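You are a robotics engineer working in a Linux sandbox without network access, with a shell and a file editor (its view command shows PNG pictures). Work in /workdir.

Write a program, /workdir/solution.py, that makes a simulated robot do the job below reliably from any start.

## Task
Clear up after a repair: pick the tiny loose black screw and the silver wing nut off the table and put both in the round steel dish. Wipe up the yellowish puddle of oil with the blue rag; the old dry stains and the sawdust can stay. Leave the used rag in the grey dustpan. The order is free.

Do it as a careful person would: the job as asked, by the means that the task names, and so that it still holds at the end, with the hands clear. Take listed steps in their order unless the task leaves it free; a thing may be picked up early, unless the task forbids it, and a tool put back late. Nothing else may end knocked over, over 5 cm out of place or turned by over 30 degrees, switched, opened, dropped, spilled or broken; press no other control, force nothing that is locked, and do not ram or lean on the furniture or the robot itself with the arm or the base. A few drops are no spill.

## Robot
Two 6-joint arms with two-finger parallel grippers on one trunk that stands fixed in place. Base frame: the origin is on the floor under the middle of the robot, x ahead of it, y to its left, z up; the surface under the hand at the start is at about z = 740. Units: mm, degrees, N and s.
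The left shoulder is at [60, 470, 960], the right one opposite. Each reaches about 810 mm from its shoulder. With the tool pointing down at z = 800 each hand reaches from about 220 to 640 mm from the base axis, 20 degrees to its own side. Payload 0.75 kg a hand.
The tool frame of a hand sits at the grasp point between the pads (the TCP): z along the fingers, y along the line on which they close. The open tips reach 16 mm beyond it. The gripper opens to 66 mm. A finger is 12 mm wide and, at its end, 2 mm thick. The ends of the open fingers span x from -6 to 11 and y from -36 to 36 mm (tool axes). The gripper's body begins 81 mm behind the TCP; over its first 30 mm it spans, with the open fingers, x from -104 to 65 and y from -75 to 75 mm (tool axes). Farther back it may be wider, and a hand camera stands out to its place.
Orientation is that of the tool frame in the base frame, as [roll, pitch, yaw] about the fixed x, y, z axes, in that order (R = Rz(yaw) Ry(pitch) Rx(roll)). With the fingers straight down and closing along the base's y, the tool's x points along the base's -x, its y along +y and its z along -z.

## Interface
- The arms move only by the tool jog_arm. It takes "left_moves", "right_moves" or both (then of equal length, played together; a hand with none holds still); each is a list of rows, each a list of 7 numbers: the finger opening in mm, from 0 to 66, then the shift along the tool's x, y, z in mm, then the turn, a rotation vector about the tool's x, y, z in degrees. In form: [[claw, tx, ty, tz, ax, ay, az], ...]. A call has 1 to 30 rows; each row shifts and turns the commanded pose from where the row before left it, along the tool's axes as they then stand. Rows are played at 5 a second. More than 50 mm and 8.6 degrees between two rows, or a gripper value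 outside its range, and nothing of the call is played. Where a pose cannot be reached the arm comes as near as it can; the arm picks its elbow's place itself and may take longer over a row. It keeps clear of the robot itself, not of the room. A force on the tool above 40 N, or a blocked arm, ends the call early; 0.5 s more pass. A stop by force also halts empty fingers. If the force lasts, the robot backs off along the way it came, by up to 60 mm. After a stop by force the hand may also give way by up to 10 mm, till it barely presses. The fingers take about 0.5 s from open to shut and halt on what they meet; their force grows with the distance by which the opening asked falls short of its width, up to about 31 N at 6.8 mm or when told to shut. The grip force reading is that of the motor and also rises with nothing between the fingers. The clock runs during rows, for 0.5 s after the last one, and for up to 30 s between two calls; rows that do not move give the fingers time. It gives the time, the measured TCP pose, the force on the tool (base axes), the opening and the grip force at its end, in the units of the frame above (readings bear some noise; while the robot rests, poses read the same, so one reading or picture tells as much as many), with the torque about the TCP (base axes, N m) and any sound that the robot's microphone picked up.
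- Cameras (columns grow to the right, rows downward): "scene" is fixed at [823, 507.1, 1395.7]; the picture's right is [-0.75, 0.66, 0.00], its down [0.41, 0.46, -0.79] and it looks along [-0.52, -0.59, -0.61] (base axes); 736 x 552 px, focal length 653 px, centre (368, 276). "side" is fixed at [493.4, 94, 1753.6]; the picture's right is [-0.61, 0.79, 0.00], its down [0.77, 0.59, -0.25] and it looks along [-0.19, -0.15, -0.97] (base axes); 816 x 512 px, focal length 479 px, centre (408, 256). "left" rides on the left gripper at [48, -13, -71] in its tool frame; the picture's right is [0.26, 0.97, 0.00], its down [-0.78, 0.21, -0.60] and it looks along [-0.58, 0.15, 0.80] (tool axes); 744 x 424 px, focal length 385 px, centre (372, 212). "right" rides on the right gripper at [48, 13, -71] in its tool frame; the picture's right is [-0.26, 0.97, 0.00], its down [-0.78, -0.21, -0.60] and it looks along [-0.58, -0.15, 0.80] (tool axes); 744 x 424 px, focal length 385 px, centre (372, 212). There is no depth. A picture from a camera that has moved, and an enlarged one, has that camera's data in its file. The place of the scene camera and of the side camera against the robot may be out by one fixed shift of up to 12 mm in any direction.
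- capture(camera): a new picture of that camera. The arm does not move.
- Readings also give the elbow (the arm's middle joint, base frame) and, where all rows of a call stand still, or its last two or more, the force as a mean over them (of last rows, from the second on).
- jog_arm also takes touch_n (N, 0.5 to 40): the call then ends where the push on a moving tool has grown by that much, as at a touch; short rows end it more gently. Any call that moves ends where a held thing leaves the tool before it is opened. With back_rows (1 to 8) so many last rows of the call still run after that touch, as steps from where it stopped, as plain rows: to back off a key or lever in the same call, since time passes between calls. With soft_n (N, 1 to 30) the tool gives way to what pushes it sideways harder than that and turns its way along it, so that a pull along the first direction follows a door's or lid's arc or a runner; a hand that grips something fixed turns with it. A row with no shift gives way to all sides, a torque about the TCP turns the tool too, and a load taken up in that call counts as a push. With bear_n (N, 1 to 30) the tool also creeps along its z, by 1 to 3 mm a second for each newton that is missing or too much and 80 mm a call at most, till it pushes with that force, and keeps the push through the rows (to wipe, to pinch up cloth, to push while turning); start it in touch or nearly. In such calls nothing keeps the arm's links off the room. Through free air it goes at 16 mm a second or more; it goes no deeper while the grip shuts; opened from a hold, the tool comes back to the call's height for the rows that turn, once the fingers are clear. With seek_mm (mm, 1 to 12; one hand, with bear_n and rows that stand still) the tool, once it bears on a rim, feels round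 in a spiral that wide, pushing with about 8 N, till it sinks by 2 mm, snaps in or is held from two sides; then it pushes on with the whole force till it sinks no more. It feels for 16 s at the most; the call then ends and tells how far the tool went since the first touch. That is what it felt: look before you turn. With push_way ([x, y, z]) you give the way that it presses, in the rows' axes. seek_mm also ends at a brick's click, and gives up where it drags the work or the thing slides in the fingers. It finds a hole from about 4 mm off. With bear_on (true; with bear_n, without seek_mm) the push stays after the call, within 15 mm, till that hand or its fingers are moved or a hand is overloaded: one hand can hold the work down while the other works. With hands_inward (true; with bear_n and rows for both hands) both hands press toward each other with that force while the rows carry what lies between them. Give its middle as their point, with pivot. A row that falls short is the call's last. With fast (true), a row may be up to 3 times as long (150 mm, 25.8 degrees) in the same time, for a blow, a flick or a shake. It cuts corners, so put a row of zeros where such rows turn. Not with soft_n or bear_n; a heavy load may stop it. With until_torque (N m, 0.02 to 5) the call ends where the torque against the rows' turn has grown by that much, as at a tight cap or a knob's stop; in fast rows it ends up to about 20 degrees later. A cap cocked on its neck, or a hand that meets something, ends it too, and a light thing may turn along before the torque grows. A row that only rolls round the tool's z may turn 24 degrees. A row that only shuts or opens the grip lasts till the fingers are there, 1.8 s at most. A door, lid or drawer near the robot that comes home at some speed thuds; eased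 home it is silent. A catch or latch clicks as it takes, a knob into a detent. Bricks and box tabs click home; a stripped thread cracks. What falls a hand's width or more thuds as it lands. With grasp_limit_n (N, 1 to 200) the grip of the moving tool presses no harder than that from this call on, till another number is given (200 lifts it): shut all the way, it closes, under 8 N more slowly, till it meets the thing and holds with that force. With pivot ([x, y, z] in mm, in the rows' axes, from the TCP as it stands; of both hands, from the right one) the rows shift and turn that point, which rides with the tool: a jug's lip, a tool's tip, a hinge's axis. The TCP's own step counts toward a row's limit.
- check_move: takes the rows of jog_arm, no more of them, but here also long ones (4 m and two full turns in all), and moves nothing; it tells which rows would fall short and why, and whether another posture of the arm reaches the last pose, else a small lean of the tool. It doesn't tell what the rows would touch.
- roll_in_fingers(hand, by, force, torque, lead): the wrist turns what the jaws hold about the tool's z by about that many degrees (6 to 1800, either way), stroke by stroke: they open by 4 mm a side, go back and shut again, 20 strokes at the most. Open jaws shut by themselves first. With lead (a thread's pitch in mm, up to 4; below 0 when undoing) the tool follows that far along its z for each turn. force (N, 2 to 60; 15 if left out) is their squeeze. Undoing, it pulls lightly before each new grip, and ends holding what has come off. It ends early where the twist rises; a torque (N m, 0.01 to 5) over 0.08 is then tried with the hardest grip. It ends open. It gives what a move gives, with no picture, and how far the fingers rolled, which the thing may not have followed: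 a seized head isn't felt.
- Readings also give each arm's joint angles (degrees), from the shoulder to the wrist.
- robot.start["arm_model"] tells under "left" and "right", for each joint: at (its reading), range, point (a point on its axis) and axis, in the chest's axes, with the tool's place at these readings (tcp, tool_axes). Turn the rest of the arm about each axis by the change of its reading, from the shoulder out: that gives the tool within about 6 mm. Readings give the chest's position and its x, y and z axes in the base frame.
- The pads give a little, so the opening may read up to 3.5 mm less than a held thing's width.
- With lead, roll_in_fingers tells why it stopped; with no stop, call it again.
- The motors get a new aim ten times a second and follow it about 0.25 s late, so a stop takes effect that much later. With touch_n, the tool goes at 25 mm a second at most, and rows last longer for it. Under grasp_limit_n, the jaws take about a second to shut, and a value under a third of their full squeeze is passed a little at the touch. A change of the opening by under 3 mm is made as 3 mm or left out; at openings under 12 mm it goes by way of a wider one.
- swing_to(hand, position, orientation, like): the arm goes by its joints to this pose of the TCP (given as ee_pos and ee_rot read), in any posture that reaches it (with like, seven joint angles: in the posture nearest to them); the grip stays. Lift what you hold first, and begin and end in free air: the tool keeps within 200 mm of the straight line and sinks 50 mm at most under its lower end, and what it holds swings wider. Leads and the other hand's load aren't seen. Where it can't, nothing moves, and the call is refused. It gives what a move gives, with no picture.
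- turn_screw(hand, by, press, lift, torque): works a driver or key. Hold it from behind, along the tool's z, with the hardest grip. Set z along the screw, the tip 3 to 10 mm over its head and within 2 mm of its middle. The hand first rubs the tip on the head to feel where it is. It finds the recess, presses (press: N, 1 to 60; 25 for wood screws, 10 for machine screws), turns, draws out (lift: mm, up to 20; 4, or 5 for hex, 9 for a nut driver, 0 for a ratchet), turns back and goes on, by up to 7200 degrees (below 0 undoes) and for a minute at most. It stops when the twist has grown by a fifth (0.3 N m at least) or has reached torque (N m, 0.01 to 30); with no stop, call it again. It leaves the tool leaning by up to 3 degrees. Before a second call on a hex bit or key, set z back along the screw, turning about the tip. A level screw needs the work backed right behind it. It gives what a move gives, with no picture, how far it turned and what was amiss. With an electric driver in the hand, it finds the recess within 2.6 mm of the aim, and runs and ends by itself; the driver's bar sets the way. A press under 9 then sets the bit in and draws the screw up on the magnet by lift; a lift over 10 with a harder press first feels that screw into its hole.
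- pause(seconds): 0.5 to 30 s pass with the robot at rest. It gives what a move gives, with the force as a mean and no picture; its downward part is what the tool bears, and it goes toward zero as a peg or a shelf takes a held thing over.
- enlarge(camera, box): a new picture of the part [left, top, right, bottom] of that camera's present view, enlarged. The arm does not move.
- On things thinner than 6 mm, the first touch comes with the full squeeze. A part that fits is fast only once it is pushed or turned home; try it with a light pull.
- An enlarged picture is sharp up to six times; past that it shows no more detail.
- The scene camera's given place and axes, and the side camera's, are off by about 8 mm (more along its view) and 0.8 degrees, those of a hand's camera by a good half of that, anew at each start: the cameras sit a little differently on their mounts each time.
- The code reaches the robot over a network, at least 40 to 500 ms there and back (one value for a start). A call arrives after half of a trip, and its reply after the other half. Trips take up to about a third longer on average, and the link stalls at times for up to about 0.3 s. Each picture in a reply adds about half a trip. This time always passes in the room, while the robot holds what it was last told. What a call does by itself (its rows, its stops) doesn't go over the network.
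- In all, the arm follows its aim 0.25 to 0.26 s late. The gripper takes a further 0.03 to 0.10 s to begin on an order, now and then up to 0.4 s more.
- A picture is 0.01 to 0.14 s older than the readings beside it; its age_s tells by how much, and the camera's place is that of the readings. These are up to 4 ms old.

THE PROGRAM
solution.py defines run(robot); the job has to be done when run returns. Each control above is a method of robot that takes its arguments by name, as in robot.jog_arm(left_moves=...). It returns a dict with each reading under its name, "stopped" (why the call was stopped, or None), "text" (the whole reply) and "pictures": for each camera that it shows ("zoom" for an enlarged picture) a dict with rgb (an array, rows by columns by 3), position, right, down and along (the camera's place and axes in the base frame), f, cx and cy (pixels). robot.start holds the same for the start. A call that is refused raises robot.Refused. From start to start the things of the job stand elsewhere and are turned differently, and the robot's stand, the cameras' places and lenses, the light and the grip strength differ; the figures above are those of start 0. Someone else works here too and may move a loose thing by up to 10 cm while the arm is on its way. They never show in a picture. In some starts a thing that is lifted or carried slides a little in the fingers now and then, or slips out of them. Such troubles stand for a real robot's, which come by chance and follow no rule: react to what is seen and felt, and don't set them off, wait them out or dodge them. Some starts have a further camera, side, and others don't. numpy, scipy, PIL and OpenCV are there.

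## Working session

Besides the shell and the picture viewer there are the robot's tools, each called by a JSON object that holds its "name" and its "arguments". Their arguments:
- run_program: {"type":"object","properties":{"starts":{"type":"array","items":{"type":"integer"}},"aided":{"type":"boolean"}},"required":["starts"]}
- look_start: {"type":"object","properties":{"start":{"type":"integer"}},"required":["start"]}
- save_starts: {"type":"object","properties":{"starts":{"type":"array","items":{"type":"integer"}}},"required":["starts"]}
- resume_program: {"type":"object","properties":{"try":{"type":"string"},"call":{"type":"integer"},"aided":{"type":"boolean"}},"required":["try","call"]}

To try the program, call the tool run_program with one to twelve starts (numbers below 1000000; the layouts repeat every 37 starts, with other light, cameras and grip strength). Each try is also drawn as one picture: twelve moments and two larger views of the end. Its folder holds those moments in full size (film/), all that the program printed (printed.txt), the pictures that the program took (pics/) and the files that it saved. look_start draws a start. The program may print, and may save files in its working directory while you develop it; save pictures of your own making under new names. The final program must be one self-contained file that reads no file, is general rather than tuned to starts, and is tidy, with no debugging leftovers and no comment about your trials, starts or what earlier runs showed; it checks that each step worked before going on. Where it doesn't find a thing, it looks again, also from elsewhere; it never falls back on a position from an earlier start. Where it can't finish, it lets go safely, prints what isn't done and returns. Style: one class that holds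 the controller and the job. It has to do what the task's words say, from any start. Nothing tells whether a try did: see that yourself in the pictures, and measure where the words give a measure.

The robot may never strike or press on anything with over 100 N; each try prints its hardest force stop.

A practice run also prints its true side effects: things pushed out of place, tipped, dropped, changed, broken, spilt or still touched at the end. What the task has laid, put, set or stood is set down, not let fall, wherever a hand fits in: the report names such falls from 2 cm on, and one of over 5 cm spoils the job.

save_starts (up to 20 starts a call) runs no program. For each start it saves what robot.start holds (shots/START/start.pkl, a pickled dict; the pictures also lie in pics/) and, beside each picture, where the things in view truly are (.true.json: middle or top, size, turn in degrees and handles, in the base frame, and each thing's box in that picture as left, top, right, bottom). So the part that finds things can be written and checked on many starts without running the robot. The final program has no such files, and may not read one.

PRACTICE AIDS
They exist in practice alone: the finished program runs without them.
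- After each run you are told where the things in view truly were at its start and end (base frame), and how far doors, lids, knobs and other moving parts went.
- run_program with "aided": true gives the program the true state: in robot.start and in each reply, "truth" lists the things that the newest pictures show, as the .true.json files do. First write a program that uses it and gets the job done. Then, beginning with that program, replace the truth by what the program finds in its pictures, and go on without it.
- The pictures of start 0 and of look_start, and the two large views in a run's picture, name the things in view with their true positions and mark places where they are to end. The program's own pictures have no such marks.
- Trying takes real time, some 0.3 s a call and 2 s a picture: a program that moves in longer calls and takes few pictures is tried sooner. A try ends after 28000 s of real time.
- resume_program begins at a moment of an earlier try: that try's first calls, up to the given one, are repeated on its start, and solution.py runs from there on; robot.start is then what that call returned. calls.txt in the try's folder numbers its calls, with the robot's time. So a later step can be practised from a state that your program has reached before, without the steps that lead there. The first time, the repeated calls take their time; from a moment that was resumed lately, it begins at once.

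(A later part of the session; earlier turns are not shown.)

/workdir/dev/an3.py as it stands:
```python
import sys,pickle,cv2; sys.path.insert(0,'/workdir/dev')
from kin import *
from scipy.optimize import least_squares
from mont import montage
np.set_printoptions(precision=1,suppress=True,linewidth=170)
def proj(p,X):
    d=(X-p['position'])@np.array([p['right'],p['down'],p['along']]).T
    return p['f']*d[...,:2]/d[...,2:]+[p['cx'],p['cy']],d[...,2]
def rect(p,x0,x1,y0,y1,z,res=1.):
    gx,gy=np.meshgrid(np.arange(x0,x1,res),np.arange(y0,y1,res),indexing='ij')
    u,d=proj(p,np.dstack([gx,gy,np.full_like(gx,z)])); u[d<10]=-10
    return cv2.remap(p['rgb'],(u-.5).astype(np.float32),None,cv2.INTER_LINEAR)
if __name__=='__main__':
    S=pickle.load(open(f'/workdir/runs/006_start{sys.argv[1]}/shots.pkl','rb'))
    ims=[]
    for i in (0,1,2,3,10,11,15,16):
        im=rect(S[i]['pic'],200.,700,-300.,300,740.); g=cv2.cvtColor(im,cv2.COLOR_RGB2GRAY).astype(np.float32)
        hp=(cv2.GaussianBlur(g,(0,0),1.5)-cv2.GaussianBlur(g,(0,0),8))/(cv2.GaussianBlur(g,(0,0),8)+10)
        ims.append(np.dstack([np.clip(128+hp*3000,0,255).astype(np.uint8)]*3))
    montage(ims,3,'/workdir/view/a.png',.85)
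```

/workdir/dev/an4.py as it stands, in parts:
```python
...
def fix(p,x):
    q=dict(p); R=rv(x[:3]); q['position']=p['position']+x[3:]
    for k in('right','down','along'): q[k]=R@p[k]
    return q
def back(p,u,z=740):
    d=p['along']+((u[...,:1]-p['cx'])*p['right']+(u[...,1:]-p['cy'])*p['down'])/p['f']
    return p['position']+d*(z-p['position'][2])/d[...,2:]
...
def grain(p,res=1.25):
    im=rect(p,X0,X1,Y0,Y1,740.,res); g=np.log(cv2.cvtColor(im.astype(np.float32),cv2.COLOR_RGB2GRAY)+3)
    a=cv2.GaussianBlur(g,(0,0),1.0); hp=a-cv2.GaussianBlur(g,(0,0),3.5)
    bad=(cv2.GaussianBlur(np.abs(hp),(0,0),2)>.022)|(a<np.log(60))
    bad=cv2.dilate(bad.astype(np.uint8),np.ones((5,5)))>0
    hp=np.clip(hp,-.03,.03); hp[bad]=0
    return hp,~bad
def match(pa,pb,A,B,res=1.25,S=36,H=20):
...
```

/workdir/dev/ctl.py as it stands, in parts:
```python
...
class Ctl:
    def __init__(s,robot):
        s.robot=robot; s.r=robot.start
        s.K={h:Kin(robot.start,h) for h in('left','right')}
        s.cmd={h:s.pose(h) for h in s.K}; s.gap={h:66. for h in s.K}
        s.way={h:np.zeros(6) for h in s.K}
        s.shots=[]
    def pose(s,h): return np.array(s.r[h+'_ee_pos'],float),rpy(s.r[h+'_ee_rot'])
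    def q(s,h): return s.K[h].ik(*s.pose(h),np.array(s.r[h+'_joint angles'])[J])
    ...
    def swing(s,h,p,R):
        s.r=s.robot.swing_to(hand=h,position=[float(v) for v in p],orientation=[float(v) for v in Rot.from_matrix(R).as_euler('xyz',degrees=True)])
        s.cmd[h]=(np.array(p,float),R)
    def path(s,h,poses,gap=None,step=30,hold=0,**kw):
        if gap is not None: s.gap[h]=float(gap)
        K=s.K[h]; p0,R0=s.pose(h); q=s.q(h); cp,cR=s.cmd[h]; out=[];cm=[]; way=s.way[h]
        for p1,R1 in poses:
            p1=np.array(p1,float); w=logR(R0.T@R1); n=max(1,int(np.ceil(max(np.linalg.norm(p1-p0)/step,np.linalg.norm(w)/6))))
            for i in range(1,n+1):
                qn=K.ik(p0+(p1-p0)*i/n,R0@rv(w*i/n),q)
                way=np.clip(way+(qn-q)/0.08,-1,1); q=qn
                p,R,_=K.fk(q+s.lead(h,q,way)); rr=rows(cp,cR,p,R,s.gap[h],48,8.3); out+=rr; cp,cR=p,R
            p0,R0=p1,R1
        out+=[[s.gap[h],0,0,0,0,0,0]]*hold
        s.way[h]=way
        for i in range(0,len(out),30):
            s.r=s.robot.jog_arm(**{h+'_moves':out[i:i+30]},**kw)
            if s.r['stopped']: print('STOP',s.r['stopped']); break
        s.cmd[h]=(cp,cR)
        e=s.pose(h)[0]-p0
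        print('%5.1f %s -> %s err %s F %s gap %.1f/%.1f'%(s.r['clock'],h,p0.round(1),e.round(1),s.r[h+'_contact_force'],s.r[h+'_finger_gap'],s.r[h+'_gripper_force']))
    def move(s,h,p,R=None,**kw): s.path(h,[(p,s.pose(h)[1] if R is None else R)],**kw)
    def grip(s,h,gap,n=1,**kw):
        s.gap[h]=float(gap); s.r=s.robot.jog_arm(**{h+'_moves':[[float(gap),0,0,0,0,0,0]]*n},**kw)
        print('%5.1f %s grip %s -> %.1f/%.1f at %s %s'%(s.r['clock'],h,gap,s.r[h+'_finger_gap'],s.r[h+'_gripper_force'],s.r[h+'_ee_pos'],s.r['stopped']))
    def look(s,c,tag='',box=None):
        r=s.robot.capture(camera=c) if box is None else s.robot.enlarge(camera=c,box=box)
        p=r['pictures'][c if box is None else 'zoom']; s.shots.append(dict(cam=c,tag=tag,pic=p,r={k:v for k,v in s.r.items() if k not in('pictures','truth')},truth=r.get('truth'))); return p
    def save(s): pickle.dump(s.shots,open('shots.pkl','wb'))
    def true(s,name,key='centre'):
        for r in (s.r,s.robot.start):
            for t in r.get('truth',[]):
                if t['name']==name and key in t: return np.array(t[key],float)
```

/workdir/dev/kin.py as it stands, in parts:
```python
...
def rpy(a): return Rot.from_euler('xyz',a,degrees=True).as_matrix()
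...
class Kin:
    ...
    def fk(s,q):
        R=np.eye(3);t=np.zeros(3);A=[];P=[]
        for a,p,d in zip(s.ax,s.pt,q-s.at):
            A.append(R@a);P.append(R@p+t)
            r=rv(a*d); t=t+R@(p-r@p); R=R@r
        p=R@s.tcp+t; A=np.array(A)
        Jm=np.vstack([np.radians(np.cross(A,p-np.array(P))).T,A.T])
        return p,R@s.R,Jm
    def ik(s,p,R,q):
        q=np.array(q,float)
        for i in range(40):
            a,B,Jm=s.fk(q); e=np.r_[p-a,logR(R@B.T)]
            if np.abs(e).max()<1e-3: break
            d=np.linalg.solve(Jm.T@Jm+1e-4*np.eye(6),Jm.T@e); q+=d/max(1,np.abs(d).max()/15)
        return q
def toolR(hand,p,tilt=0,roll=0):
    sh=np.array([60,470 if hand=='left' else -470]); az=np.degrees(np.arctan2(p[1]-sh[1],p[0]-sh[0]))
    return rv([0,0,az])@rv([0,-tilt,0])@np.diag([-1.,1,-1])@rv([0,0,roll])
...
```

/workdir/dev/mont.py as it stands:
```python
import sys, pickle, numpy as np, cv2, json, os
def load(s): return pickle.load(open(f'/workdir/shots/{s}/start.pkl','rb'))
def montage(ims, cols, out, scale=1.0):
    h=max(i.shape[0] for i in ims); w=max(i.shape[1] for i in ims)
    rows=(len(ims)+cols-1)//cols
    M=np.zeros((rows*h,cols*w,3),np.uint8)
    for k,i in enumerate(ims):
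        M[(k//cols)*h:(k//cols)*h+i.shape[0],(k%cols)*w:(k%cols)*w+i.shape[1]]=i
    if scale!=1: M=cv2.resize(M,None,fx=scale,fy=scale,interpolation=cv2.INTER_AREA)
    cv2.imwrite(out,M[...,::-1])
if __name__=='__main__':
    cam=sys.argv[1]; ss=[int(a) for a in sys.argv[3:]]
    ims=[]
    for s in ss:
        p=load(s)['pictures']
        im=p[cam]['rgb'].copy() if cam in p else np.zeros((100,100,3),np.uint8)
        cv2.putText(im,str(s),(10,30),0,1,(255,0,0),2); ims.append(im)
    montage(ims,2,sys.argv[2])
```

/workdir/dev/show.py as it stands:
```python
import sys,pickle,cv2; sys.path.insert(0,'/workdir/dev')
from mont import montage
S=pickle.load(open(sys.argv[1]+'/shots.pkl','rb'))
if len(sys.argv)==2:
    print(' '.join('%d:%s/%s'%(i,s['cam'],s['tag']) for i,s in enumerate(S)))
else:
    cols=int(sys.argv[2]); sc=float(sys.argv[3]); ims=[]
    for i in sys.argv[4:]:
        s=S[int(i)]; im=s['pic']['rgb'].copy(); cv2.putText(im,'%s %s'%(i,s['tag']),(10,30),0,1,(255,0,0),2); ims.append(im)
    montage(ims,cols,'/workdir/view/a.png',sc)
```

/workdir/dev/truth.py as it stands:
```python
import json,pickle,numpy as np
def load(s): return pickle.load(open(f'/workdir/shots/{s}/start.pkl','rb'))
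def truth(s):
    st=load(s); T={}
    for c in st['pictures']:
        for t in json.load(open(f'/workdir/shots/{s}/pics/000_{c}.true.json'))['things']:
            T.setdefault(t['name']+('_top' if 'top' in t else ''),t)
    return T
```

```bash
cd /workdir; python3 - <<'E'
s=open('dev/ctl.py').read()
s=s.replace("        s.shots=[]\n","        s.shots=[]; s.f=open('log.txt','w')\n    def log(s,*a): print(*a,file=s.f,flush=True)\n").replace("        print('%5.1f","        s.log('%5.1f")
open('dev/ctl.py','w').write(s)
E
cat > solution.py <<'E'
import sys,pickle; sys.path.insert(0,'/workdir/dev')
from ctl import *
from an3 import proj
def run(robot):
    c=Ctl(robot)
    def zoom(cam,X,tag,half=150):
        p=robot.start['pictures'][cam]; u,d=proj(p,np.array(X,float)); k=p['f']*half/d
        H,W=p['rgb'].shape[:2]
        return c.look(cam,tag,[float(max(0,u[0]-k)),float(max(0,u[1]-k*.75)),float(min(W,u[0]+k)),float(min(H,u[1]+k*.75))])
    try:
        p=np.array([300,450,1060.]); c.swing('left',p,toolR('left',p))
        p=np.array([300,-450,1060.]); c.swing('right',p,toolR('right',p))
        rag=c.true('shop rag'); pan=c.true('dustpan','top'); pud=rag+[-284,-240,-11]
        zoom('side',rag,'rag',170); zoom('scene',rag,'rag',170); zoom('side',pud,'pud',100)
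        h='left'; g=rag+[-5,0,0]; R=toolR(h,g,10); up=-R[:,2]
        c.move(h,np.array([g[0],g[1],980])+[-100,50,0],R); c.look(h,'above')
        g[2]=760
        c.move(h,g+up*80,R,gap=50); c.look(h,'hover')
        c.move(h,g,R,step=15); c.look(h,'down')
        c.grip(h,0,4); c.look(h,'shut')
        c.move(h,g+[0,0,100],step=15); zoom('scene',g+[0,0,50],'lift',220)
        c.move(h,g+[0,0,200],step=15); zoom('scene',g+[0,0,100],'lift',220); c.look(h,'lift'); c.log(c.true('shop rag','corners'))
        R=toolR(h,pud,0)
        c.move(h,pud+[0,0,220],R,step=25); zoom('scene',pud+[0,0,100],'over',220)
        c.move(h,pud+[0,0,80],R,step=15); zoom('scene',pud+[0,0,50],'over',220)
        c.move(h,pud+[0,0,12],R,step=10); zoom('scene',pud+[0,0,50],'down',220); c.look(h,'down')
        c.move(h,pud+[0,0,220],R,step=25); zoom('scene',pud,'dabbed',120)
        c.move(h,pud+[0,0,12],R,step=15)
        c.path(h,[(pud+[x,y,12],R) for x,y in((0,50),(0,-50),(20,-50),(20,50),(-20,50),(-20,-50),(0,0))],step=15);  zoom('scene',pud,'wiping',220)
        c.move(h,pud+[0,0,220],R,step=25); zoom('scene',pud,'wiped',120)
        R=toolR(h,pan,0)
        c.move(h,pan+[0,0,240],R,step=25); zoom('side',pud,'wiped',100)
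        c.move(h,pan+[0,0,40],R,step=15); zoom('scene',pan,'pan',220)
        c.grip(h,50,3); c.move(h,pan+[0,0,240],R,step=25); zoom('scene',pan,'pan',220)
        p=np.array([250,600,1060.]); c.move('left',p,toolR('left',p)); zoom('side',pan,'pan',220)
    finally: c.save()
E
```

```text
(no output)
```

{"name": "run_program", "arguments": {"starts": [2], "aided": true}}

```text
start 2: the program ran to its end; ended at 70 s after 42 calls; force stops 0; side effects: none; picture: runs/007_start2/film.png
truly, at the start (base frame, mm): hex socket screw middle [282.0, -156.0, 748.0], turned -123.0 degrees; steel parts dish middle [507.0, 18.0, 761.0], turned 18.0 degrees; wing nut middle [371.0, -86.0, 750.0], turned 90.0 degrees; shop rag middle [597.0, 237.0, 751.0], its own corners [[625.0, 264.0, 741.0], [697.0, 204.0, 741.0], [606.0, 129.0, 765.0], [479.0, 280.0, 741.0]], 54% lying open; dustpan top [330.0, 340.0, 745.0], turned 90.0 degrees; lid middle [550.0, 470.0, 899.0], turned -90.0 degrees; paint tin middle [550.0, 470.0, 818.0], turned -90.0 degrees; dustpan middle [330.0, 302.0, 772.0], turned 90.0 degrees; degreaser bottle middle [730.0, 500.0, 875.0], turned 160.0 degrees; wire brush middle [822.0, 331.0, 754.0], turned -94.0 degrees
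truly, at the end (base frame, mm): hex socket screw middle [282.0, -156.0, 748.0], turned -123.0 degrees; steel parts dish middle [507.0, 18.0, 761.0], turned 18.0 degrees; wing nut middle [371.0, -86.0, 750.0], turned 90.0 degrees; shop rag middle [336.0, 333.0, 758.0], its own corners [[359.0, 383.0, 745.0], [386.0, 284.0, 748.0], [308.0, 305.0, 744.0], [302.0, 374.0, 746.0]], 26% lying open; dustpan top [330.0, 340.0, 745.0], turned 90.0 degrees; lid middle [550.0, 470.0, 899.0], turned -90.0 degrees; dustpan middle [330.0, 302.0, 772.0], turned 90.0 degrees; paint tin middle [550.0, 470.0, 818.0], turned -90.0 degrees
truly, parts that move: multimeter dial turns from -60 (shut) to 60 (open) degrees: -60 at the start, -60 to -60 on the way, -60 at the end
```

```bash
cd /workdir; cat runs/007_start2/log.txt | cut -c1-130; python3 dev/show.py runs/007_start2;  python3 dev/show.py runs/007_start2 4 .65 0 1 2 3 4 6 7 8 9 10 11 12 13 14 15 16 17 18 19 20
```

```text
  7.5 left -> [492. 287. 980.] err [ 0.2  0.3 -2.9] F [-14.2, 6.7, -3.2] gap 66.0/0.0
  9.8 left -> [579.3 242.6 838.8] err [-2.9  2.4 -2.6] F [-17.6, 7.9, 2.7] gap 50.2/0.0
 12.2 left -> [592. 237. 760.] err [-0.2  1.2 -1.3] F [-18.2, 8.6, 5.5] gap 50.2/0.0
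 18.9 left grip 0 -> 2.6/7.1 at [593.1, 236.2, 758.3] None
 21.5 left -> [592. 237. 860.] err [-1.2 -0.6  0.1] F [-1.8, 0.4, -7.7] gap 2.6/7.3
 24.0 left -> [592. 237. 960.] err [ 0.  -0.1 -0.8] F [-21.3, 9.0, -7.5] gap 2.6/7.7
[[647. 206. 819.]
 [650. 263. 865.]
 [523. 255. 871.]
 [571. 184. 835.]]
 28.6 left -> [313.  -3. 960.] err [-1.8  0.3 -2.5] F [-12.6, 23.1, -6.8] gap 2.6/7.6
 31.8 left -> [313.  -3. 820.] err [-0.5 -0.4 -1.2] F [2.0, -4.4, 4.4] gap 2.6/7.9
 34.4 left -> [313.  -3. 752.] err [ 1.2 -0.5  4.3] F [-3.7, 4.9, 11.2] gap 2.6/7.3
 37.9 left -> [313.  -3. 960.] err [ 0.7 -1.4  1.5] F [-2.0, 3.7, -7.3] gap 2.6/7.3
 42.0 left -> [313.  -3. 752.] err [ 0.8 -0.8  5.8] F [-1.5, 2.7, 12.2] gap 2.6/7.0
 50.4 left -> [313.  -3. 752.] err [ 1.9 -2.   4.3] F [9.8, -22.1, -5.1] gap 2.6/7.2
 53.3 left -> [313.  -3. 960.] err [ 1.6  1.9 -0.1] F [-1.2, 0.7, -8.2] gap 2.6/6.9
 57.3 left -> [330. 340. 985.] err [-0.1 -1.3  0.8] F [12.0, -5.3, 0.3] gap 2.6/7.5
 61.3 left -> [330. 340. 785.] err [1.  2.5 1.6] F [2.8, -2.7, 7.3] gap 2.6/7.2
 63.7 left grip 50 -> 50.2/0.1 at [330.7, 342.6, 785.5] None
 66.0 left -> [330. 340. 985.] err [-1.7  1.1 -2.3] F [-0.3, 1.0, -8.2] gap 50.2/0.1
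 69.4 left -> [ 250.  600. 1060.] err [ 1.2  0.9 -2.8] F [-6.3, -6.0, -8.4] gap 50.2/0.1
0:side/rag 1:scene/rag 2:side/pud 3:left/above 4:left/hover 5:left/down 6:left/shut 7:scene/lift 8:scene/lift 9:left/lift 10:scene/over 11:scene/over 12:scene/down 13:left/down 14:scene/dabbed 15:scene/wiping 16:scene/wiped 17:side/wiped 18:scene/pan 19:scene/pan 20:side/pan
```

View /workdir/view/a.png

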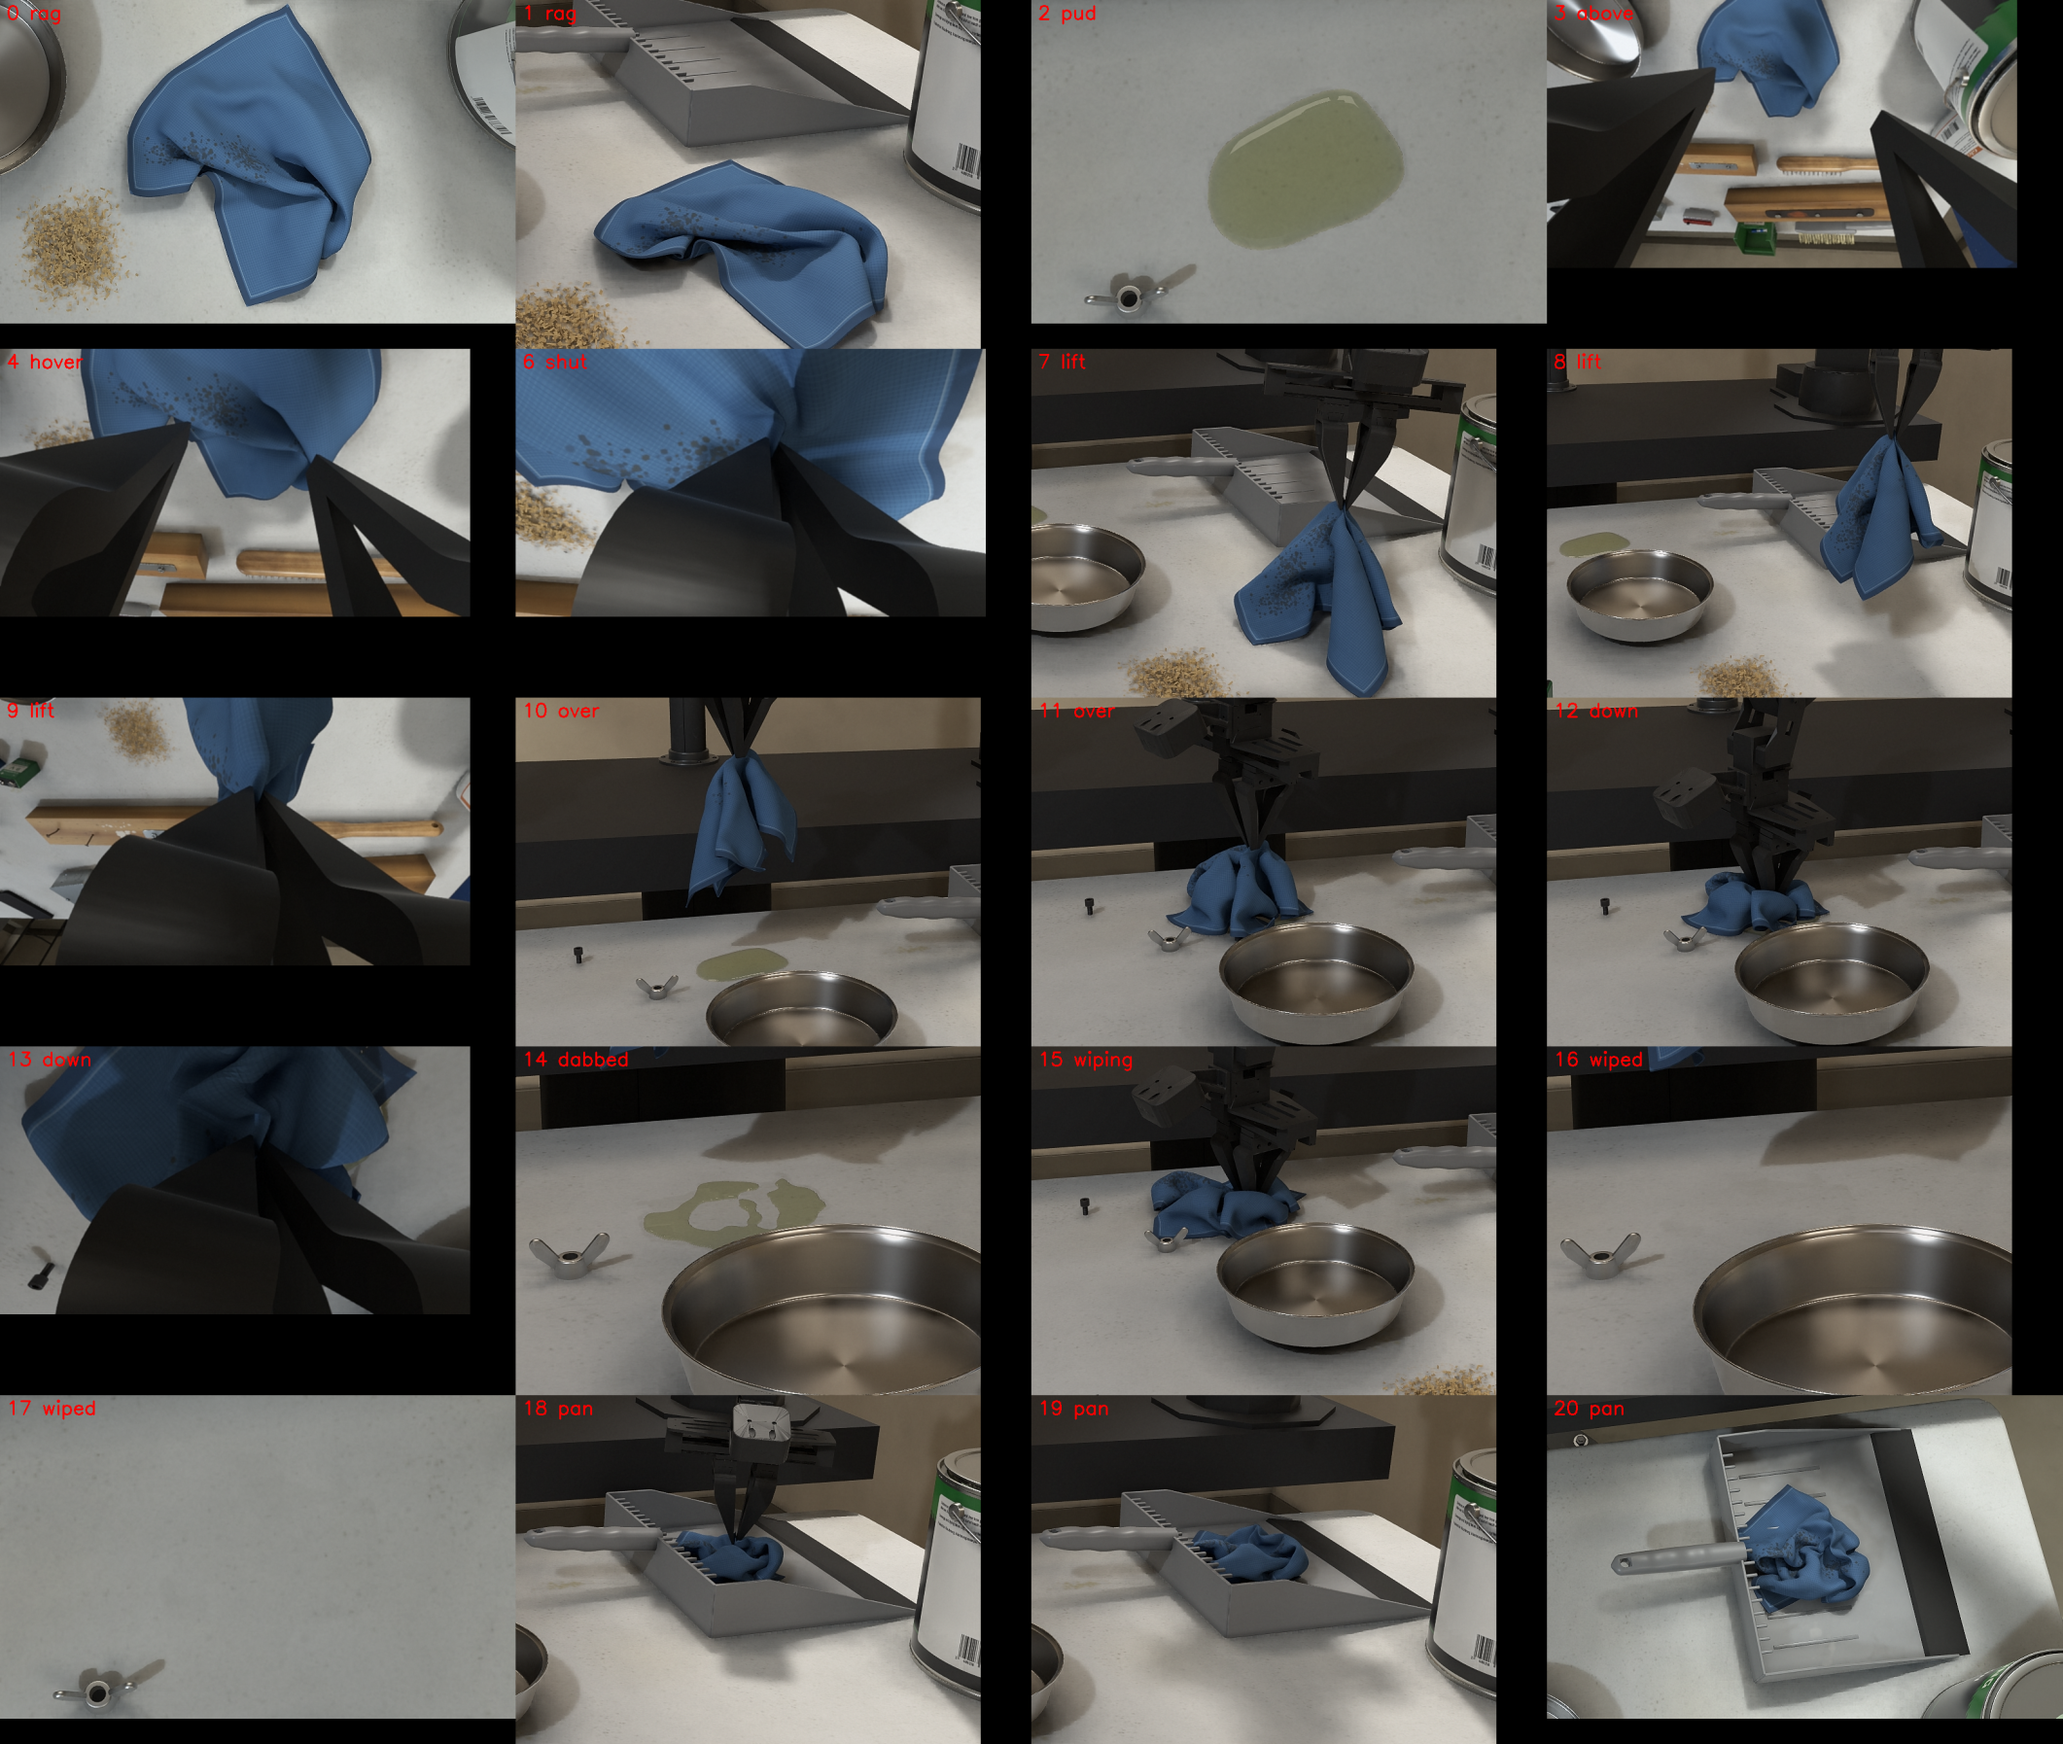

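```bash
cd /workdir; cat > dev/an6.py <<'E'
import sys,pickle,cv2,time; sys.path.insert(0,'/workdir/dev')
from an4 import *
from truth import load
s0=int(sys.argv[1]); st=load(s0); K={h:Kin(st,h) for h in('left','right')}
S=pickle.load(open(f'/workdir/runs/006_start{s0}/shots.pkl','rb'))
S=[s for s in S if s['tag'] not in('gap',)]; P=[s['pic'] for s in S]; n=len(P)
for s in S:
    h=s['cam']
    if h in K:
        s['q']=K[h].ik(np.array(s['r'][h+'_ee_pos']),rpy(s['r'][h+'_ee_rot']),np.array(s['r'][h+'_joint angles'])[J]); s['T']=K[h].fk(s['q'])[:2]
def cams(x):
    out=[];sh=[]
    for i,s in enumerate(S):
        p=s['pic'];h=s['cam']
        if h in K:
            g=x[6*n+12*(h=='right'):][:12]; t,R=s['T']; t2,R2,_=K[h].fk(s['q']+g[:6]); D=R2@R.T; t2=t2+g[9:]
            p=dict(p,position=t2+D@(p['position']-t)+R2@g[6:9],**{k:D@p[k] for k in('right','down','along')}); sh.append(t2-t)
        out.append(fix(p,x[6*i:6*i+6]))
    return out,np.array(sh)
x=np.zeros(6*n+24)
sg=np.r_[np.concatenate([[.6,.6,.6,9,9,9] if s['cam'] in('scene','side') else [.3,.3,.3,1.5,1.5,1.5] for s in S]),np.tile([3,1,1,5,1.5,4,3,3,5,2,2,3],2)]
for it in range(3):
    Q=cams(x)[0]; G=[grain(q) for q in Q]; M={}
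    for i in range(n):
        for j in range(i):
            m=match(Q[i],Q[j],G[i],G[j],S=36 if it<2 else 10)
            if m: M[i,j]=m
    def res(x):
        Q,sh=cams(x)
        return np.concatenate([x/sg,sh.ravel()/10]+[np.r_[(proj(Q[j],back(Q[i],m[0]))[0]-m[1]).ravel(),(proj(Q[i],back(Q[j],m[1]))[0]-m[0]).ravel()]/2 for (i,j),m in M.items()])
    o=least_squares(res,x,loss='soft_l1',max_nfev=15); x=o.x
print('res px',np.abs(o.fun[x.size+3*n:]).mean()*2); sh=cams(x)[1]
print('left',x[-24:-12],'\nright',x[-12:])
for i,s in enumerate(S): print(i,s['cam'],x[6*i:6*i+6],sh[i-2] if i>1 else '')
E
for s in 2 10 12; do python3 dev/an6.py $s; done
```

```text
res px 0.1801216158398636
left [-0.6 -0.1  0.   2.8 -0.7 -1.3  0.  -2.4  1.8 -0.1  0.1 -0.6] 
right [ 0.2 -0.1  0.1 -0.2 -0.4  0.7  0.3  0.6  0.5  0.  -0.  -0.2]
0 scene [ 1.2 -0.4 -0.2 13.3 -3.1  2. ] 
1 side [-0.7 -0.1  0.1  0.4  5.5 -6. ] 
2 right [ 0.   0.   0.1  0.4 -0.4 -0.1] [0.3 1.2 0.2]
3 right [ 0.  -0.   0.   0.   0.   0.1] [0.3 1.3 0.3]
4 right [ 0.  -0.   0.  -0.  -0.1  0.2] [0.2 1.4 0.3]
5 right [-0.  -0.  -0.  -0.2  0.4  0.3] [0.2 1.4 0.3]
6 right [ 0.  -0.  -0.  -0.1 -0.1 -0.3] [0.1 1.3 0.7]
7 right [ 0.  -0.   0.   0.1 -0.2 -0.2] [0.2 1.5 0.5]
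8 right [-0.   0.  -0.  -0.1  0.1  0.3] [0.2 1.5 0.5]
9 right [-0.  -0.   0.  -0.2  0.2  0.1] [0.2 1.6 0.5]
10 right [ 0.   0.  -0.1  0.2  0.3 -0.3] [-0.4  1.8  1.5]
11 left [-0.1 -0.   0.  -0.4  0.   0. ] [-4.2 -5.3  0.2]
12 left [-0.1  0.  -0.  -0.1 -0.1  0.5] [-3.  -4.6  0.4]
13 left [ 0.   0.  -0.  -0.1 -0.2 -0.6] [-0.5 -4.5  0.9]
14 left [ 0.1  0.  -0.   0.3 -0.1 -0. ] [-0.6 -4.   1. ]
res px 0.1657439436265927
left [-0.9 -0.3  0.1  2.8  0.1  0.9  3.2  1.1 -3.4  0.3  0.8  0. ] 
right [-1.4 -0.6  0.4  4.8  0.7  2.8  2.1 -4.8 -5.   0.2 -0.5  0.1]
0 scene [ 0.3 -0.6  0.2 -7.4 17.9 -0.8] 
1 side [  0.1  -0.3   0.1   6.7  12.4 -11.3] 
2 right [ 0.2 -0.  -0.   0.6 -1.4 -0.4] [-8.   0.8  2.7]
3 right [ 0.1 -0.   0.2  0.3 -0.4  0.3] [-6.3  0.1  2.8]
4 right [ 0.1 -0.   0.1  0.1 -0.7  0.2] [-4.6 -0.9  3. ]
5 right [ 0.1 -0.1  0.1 -0.2 -0.  -0. ] [-3.4 -1.6  3.1]
6 right [-0.1  0.2 -0.1 -0.1 -0.2 -0.7] [ 2.5 -6.8  2.1]
7 right [-0.   0.  -0.1  0.4 -0.   0. ] [ 5.5 -8.5  2.4]
8 right [-0.8 -0.1 -0.5 -0.8  4.9  1.2] [ 4.9 -7.6  2.8]
9 right [-0.1  0.1 -0.2 -0.3  0.   0.1] [ 4.6 -7.1  3.1]
10 left [-0.1 -0.   0.3  0.7  0.8  0.3] [-4.3 -0.7  1.4]
11 left [-0.1  0.  -0.  -0.1 -0.1  0.3] [-2.3  0.2  2.1]
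12 left [ 0.1  0.1 -0.2  0.1 -0.4 -0.9] [-1.2  0.2  2.2]
13 left [-0.   0.  -0.  -0.7  0.2  0.3] [-0.3  1.   2.6]
res px 0.2563384661462492
left [-0.6 -0.2  0.1  1.4 -0.2  1.3  1.   1.8  0.   0.2  0.7 -0.5] 
right [-0.4 -0.2  0.2  1.3 -0.1  2.1  4.9 -0.1 -7.5 -0.3 -0.8  0.6]
0 scene [-0.6  0.5 -0.1 12.4  5.9 -5.1] 
1 side [-0.  -0.   0.   2.9  1.7 -5.1] 
2 right [ 0.1 -0.   0.   0.2  0.4  0.1] [-1.9  0.1  0.5]
3 right [-0.  -0.1 -0.  -0.   0.4  0. ] [-1.6 -0.4  0.6]
4 right [ 0.1 -0.1 -0.   0.  -0.1  0.1] [-1.3 -0.9  0.7]
5 right [ 0.1 -0.  -0.1  0.3 -0.5  0.2] [-1.1 -1.2  0.8]
6 right [-0.1 -0.1  0.  -1.1  0.4 -0.2] [-1.3 -0.9  0.7]
7 right [-0.1 -0.  -0.  -0.2 -0.2 -0.1] [-1.2 -1.   0.8]
8 right [-0.1 -0.1 -0.  -0.3 -0.1  0. ] [-0.9 -1.2  0.9]
9 right [ 0.1  0.2  0.1  0.6 -1.  -0.1] [-0.7 -1.3  0.9]
10 right [-0.   0.1  0.1 -0.1 -0.   0.1] [-0.1 -1.7  1. ]
11 left [-0.1 -0.1  0.1  0.3  0.6 -0. ] [-1.1 -0.1  0.3]
12 left [-0.1 -0.   0.  -0.1 -0.2  0.2] [0.1 0.5 0.8]
13 left [ 0.1  0.1 -0.1  0.3  0.4 -0.2] [0.6 1.1 1. ]
14 left [ 0.   0.1 -0.1 -0.5 -0.4  0. ] [1.3 1.4 1.3]
```

```bash
cd /workdir; ls; ls dev runs; wc -l dev/*.py; cat dev/kin.py dev/ctl.py
```

```text
dev
pics
runs
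shots
solution.py
start0
view
dev:
__pycache__
an1.py
an2.py
an3.py
an4.py
an5.py
an6.py
ctl.py
kin.py
mont.py
show.py
truth.py

runs:
003_start0
004_start0
005_start10
005_start2
005_start3
006_start10
006_start12
006_start2
007_start2
   16 dev/an1.py
   22 dev/an2.py
   20 dev/an3.py
   59 dev/an4.py
   43 dev/an5.py
   34 dev/an6.py
   49 dev/ctl.py
   37 dev/kin.py
   18 dev/mont.py
   10 dev/show.py
    8 dev/truth.py
  316 total
import numpy as np
from scipy.spatial.transform import Rotation as Rot
J=[0,1,3,4,5,6]
def rpy(a): return Rot.from_euler('xyz',a,degrees=True).as_matrix()
def rv(v): return Rot.from_rotvec(v,degrees=True).as_matrix()
def logR(R): return Rot.from_matrix(R).as_rotvec(degrees=True)
class Kin:
    def __init__(s,start,hand):
        m=start['arm_model'][hand]
        s.at=np.array(m['at'])[J]; s.ax=np.array(m['axis'])[J]; s.ax/=np.linalg.norm(s.ax,axis=1)[:,None]
        c=np.array([0,0,960.])
        s.pt=np.array(m['point'])[J]+c; s.tcp=np.array(m['tcp'])+c
        s.R=Rot.from_matrix(np.array(m['tool_axes']).T).as_matrix()
    def fk(s,q):
        R=np.eye(3);t=np.zeros(3);A=[];P=[]
        for a,p,d in zip(s.ax,s.pt,q-s.at):
            A.append(R@a);P.append(R@p+t)
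            r=rv(a*d); t=t+R@(p-r@p); R=R@r
        p=R@s.tcp+t; A=np.array(A)
        Jm=np.vstack([np.radians(np.cross(A,p-np.array(P))).T,A.T])
        return p,R@s.R,Jm
    def ik(s,p,R,q):
        q=np.array(q,float)
        for i in range(40):
            a,B,Jm=s.fk(q); e=np.r_[p-a,logR(R@B.T)]
            if np.abs(e).max()<1e-3: break
            d=np.linalg.solve(Jm.T@Jm+1e-4*np.eye(6),Jm.T@e); q+=d/max(1,np.abs(d).max()/15)
        return q
def toolR(hand,p,tilt=0,roll=0):
    sh=np.array([60,470 if hand=='left' else -470]); az=np.degrees(np.arctan2(p[1]-sh[1],p[0]-sh[0]))
    return rv([0,0,az])@rv([0,-tilt,0])@np.diag([-1.,1,-1])@rv([0,0,roll])
def rows(p,R,p2,R2,gap,step=40,turn=7):
    w=logR(R.T@R2); n=max(1,int(np.ceil(max(np.linalg.norm(p2-p)/step,np.linalg.norm(w)/turn))))
    out=[]
    for i in range(n):
        Ri=R@rv(w*i/n); out.append([gap,*(Ri.T@(p2-p)/n),*(w/n)])
    return [[float(v) for v in r] for r in out]
import pickle
from kin import *
class Ctl:
    def __init__(s,robot):
        s.robot=robot; s.r=robot.start
        s.K={h:Kin(robot.start,h) for h in('left','right')}
        s.cmd={h:s.pose(h) for h in s.K}; s.gap={h:66. for h in s.K}
        s.way={h:np.zeros(6) for h in s.K}
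        s.shots=[]; s.f=open('log.txt','w')
    def log(s,*a): print(*a,file=s.f,flush=True)
    def pose(s,h): return np.array(s.r[h+'_ee_pos'],float),rpy(s.r[h+'_ee_rot'])
    def q(s,h): return s.K[h].ik(*s.pose(h),np.array(s.r[h+'_joint angles'])[J])
    def lead(s,h,q,way):
        p,R,_=s.K[h].fk(q); r=np.linalg.norm((p-200*R[:,2]-s.K[h].pt[1])[:2])/1000
        up=np.array([.17,.57-1.67*r,.06,.17,.2,.18]); dn=np.array([-.17,-.11-5.11*r,-.68,-.17,-.29,-.18])
        return (up+dn)/2+way*(up-dn)/2
    def swing(s,h,p,R):
        s.r=s.robot.swing_to(hand=h,position=[float(v) for v in p],orientation=[float(v) for v in Rot.from_matrix(R).as_euler('xyz',degrees=True)])
        s.cmd[h]=(np.array(p,float),R)
    def path(s,h,poses,gap=None,step=30,hold=0,**kw):
        if gap is not None: s.gap[h]=float(gap)
        K=s.K[h]; p0,R0=s.pose(h); q=s.q(h); cp,cR=s.cmd[h]; out=[];cm=[]; way=s.way[h]
        for p1,R1 in poses:
            p1=np.array(p1,float); w=logR(R0.T@R1); n=max(1,int(np.ceil(max(np.linalg.norm(p1-p0)/step,np.linalg.norm(w)/6))))
            for i in range(1,n+1):
                qn=K.ik(p0+(p1-p0)*i/n,R0@rv(w*i/n),q)
                way=np.clip(way+(qn-q)/0.08,-1,1); q=qn
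                p,R,_=K.fk(q+s.lead(h,q,way)); rr=rows(cp,cR,p,R,s.gap[h],48,8.3); out+=rr; cp,cR=p,R
            p0,R0=p1,R1
        out+=[[s.gap[h],0,0,0,0,0,0]]*hold
        s.way[h]=way
        for i in range(0,len(out),30):
            s.r=s.robot.jog_arm(**{h+'_moves':out[i:i+30]},**kw)
            if s.r['stopped']: print('STOP',s.r['stopped']); break
        s.cmd[h]=(cp,cR)
        e=s.pose(h)[0]-p0
        s.log('%5.1f %s -> %s err %s F %s gap %.1f/%.1f'%(s.r['clock'],h,p0.round(1),e.round(1),s.r[h+'_contact_force'],s.r[h+'_finger_gap'],s.r[h+'_gripper_force']))
    def move(s,h,p,R=None,**kw): s.path(h,[(p,s.pose(h)[1] if R is None else R)],**kw)
    def grip(s,h,gap,n=1,**kw):
        s.gap[h]=float(gap); s.r=s.robot.jog_arm(**{h+'_moves':[[float(gap),0,0,0,0,0,0]]*n},**kw)
        s.log('%5.1f %s grip %s -> %.1f/%.1f at %s %s'%(s.r['clock'],h,gap,s.r[h+'_finger_gap'],s.r[h+'_gripper_force'],s.r[h+'_ee_pos'],s.r['stopped']))
    def look(s,c,tag='',box=None):
        r=s.robot.capture(camera=c) if box is None else s.robot.enlarge(camera=c,box=box)
        p=r['pictures'][c if box is None else 'zoom']; s.shots.append(dict(cam=c,tag=tag,pic=p,r={k:v for k,v in s.r.items() if k not in('pictures','truth')},truth=r.get('truth'))); return p
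    def save(s): pickle.dump(s.shots,open('shots.pkl','wb'))
    def true(s,name,key='centre'):
        for r in (s.r,s.robot.start):
            for t in r.get('truth',[]):
                if t['name']==name and key in t: return np.array(t[key],float)
```

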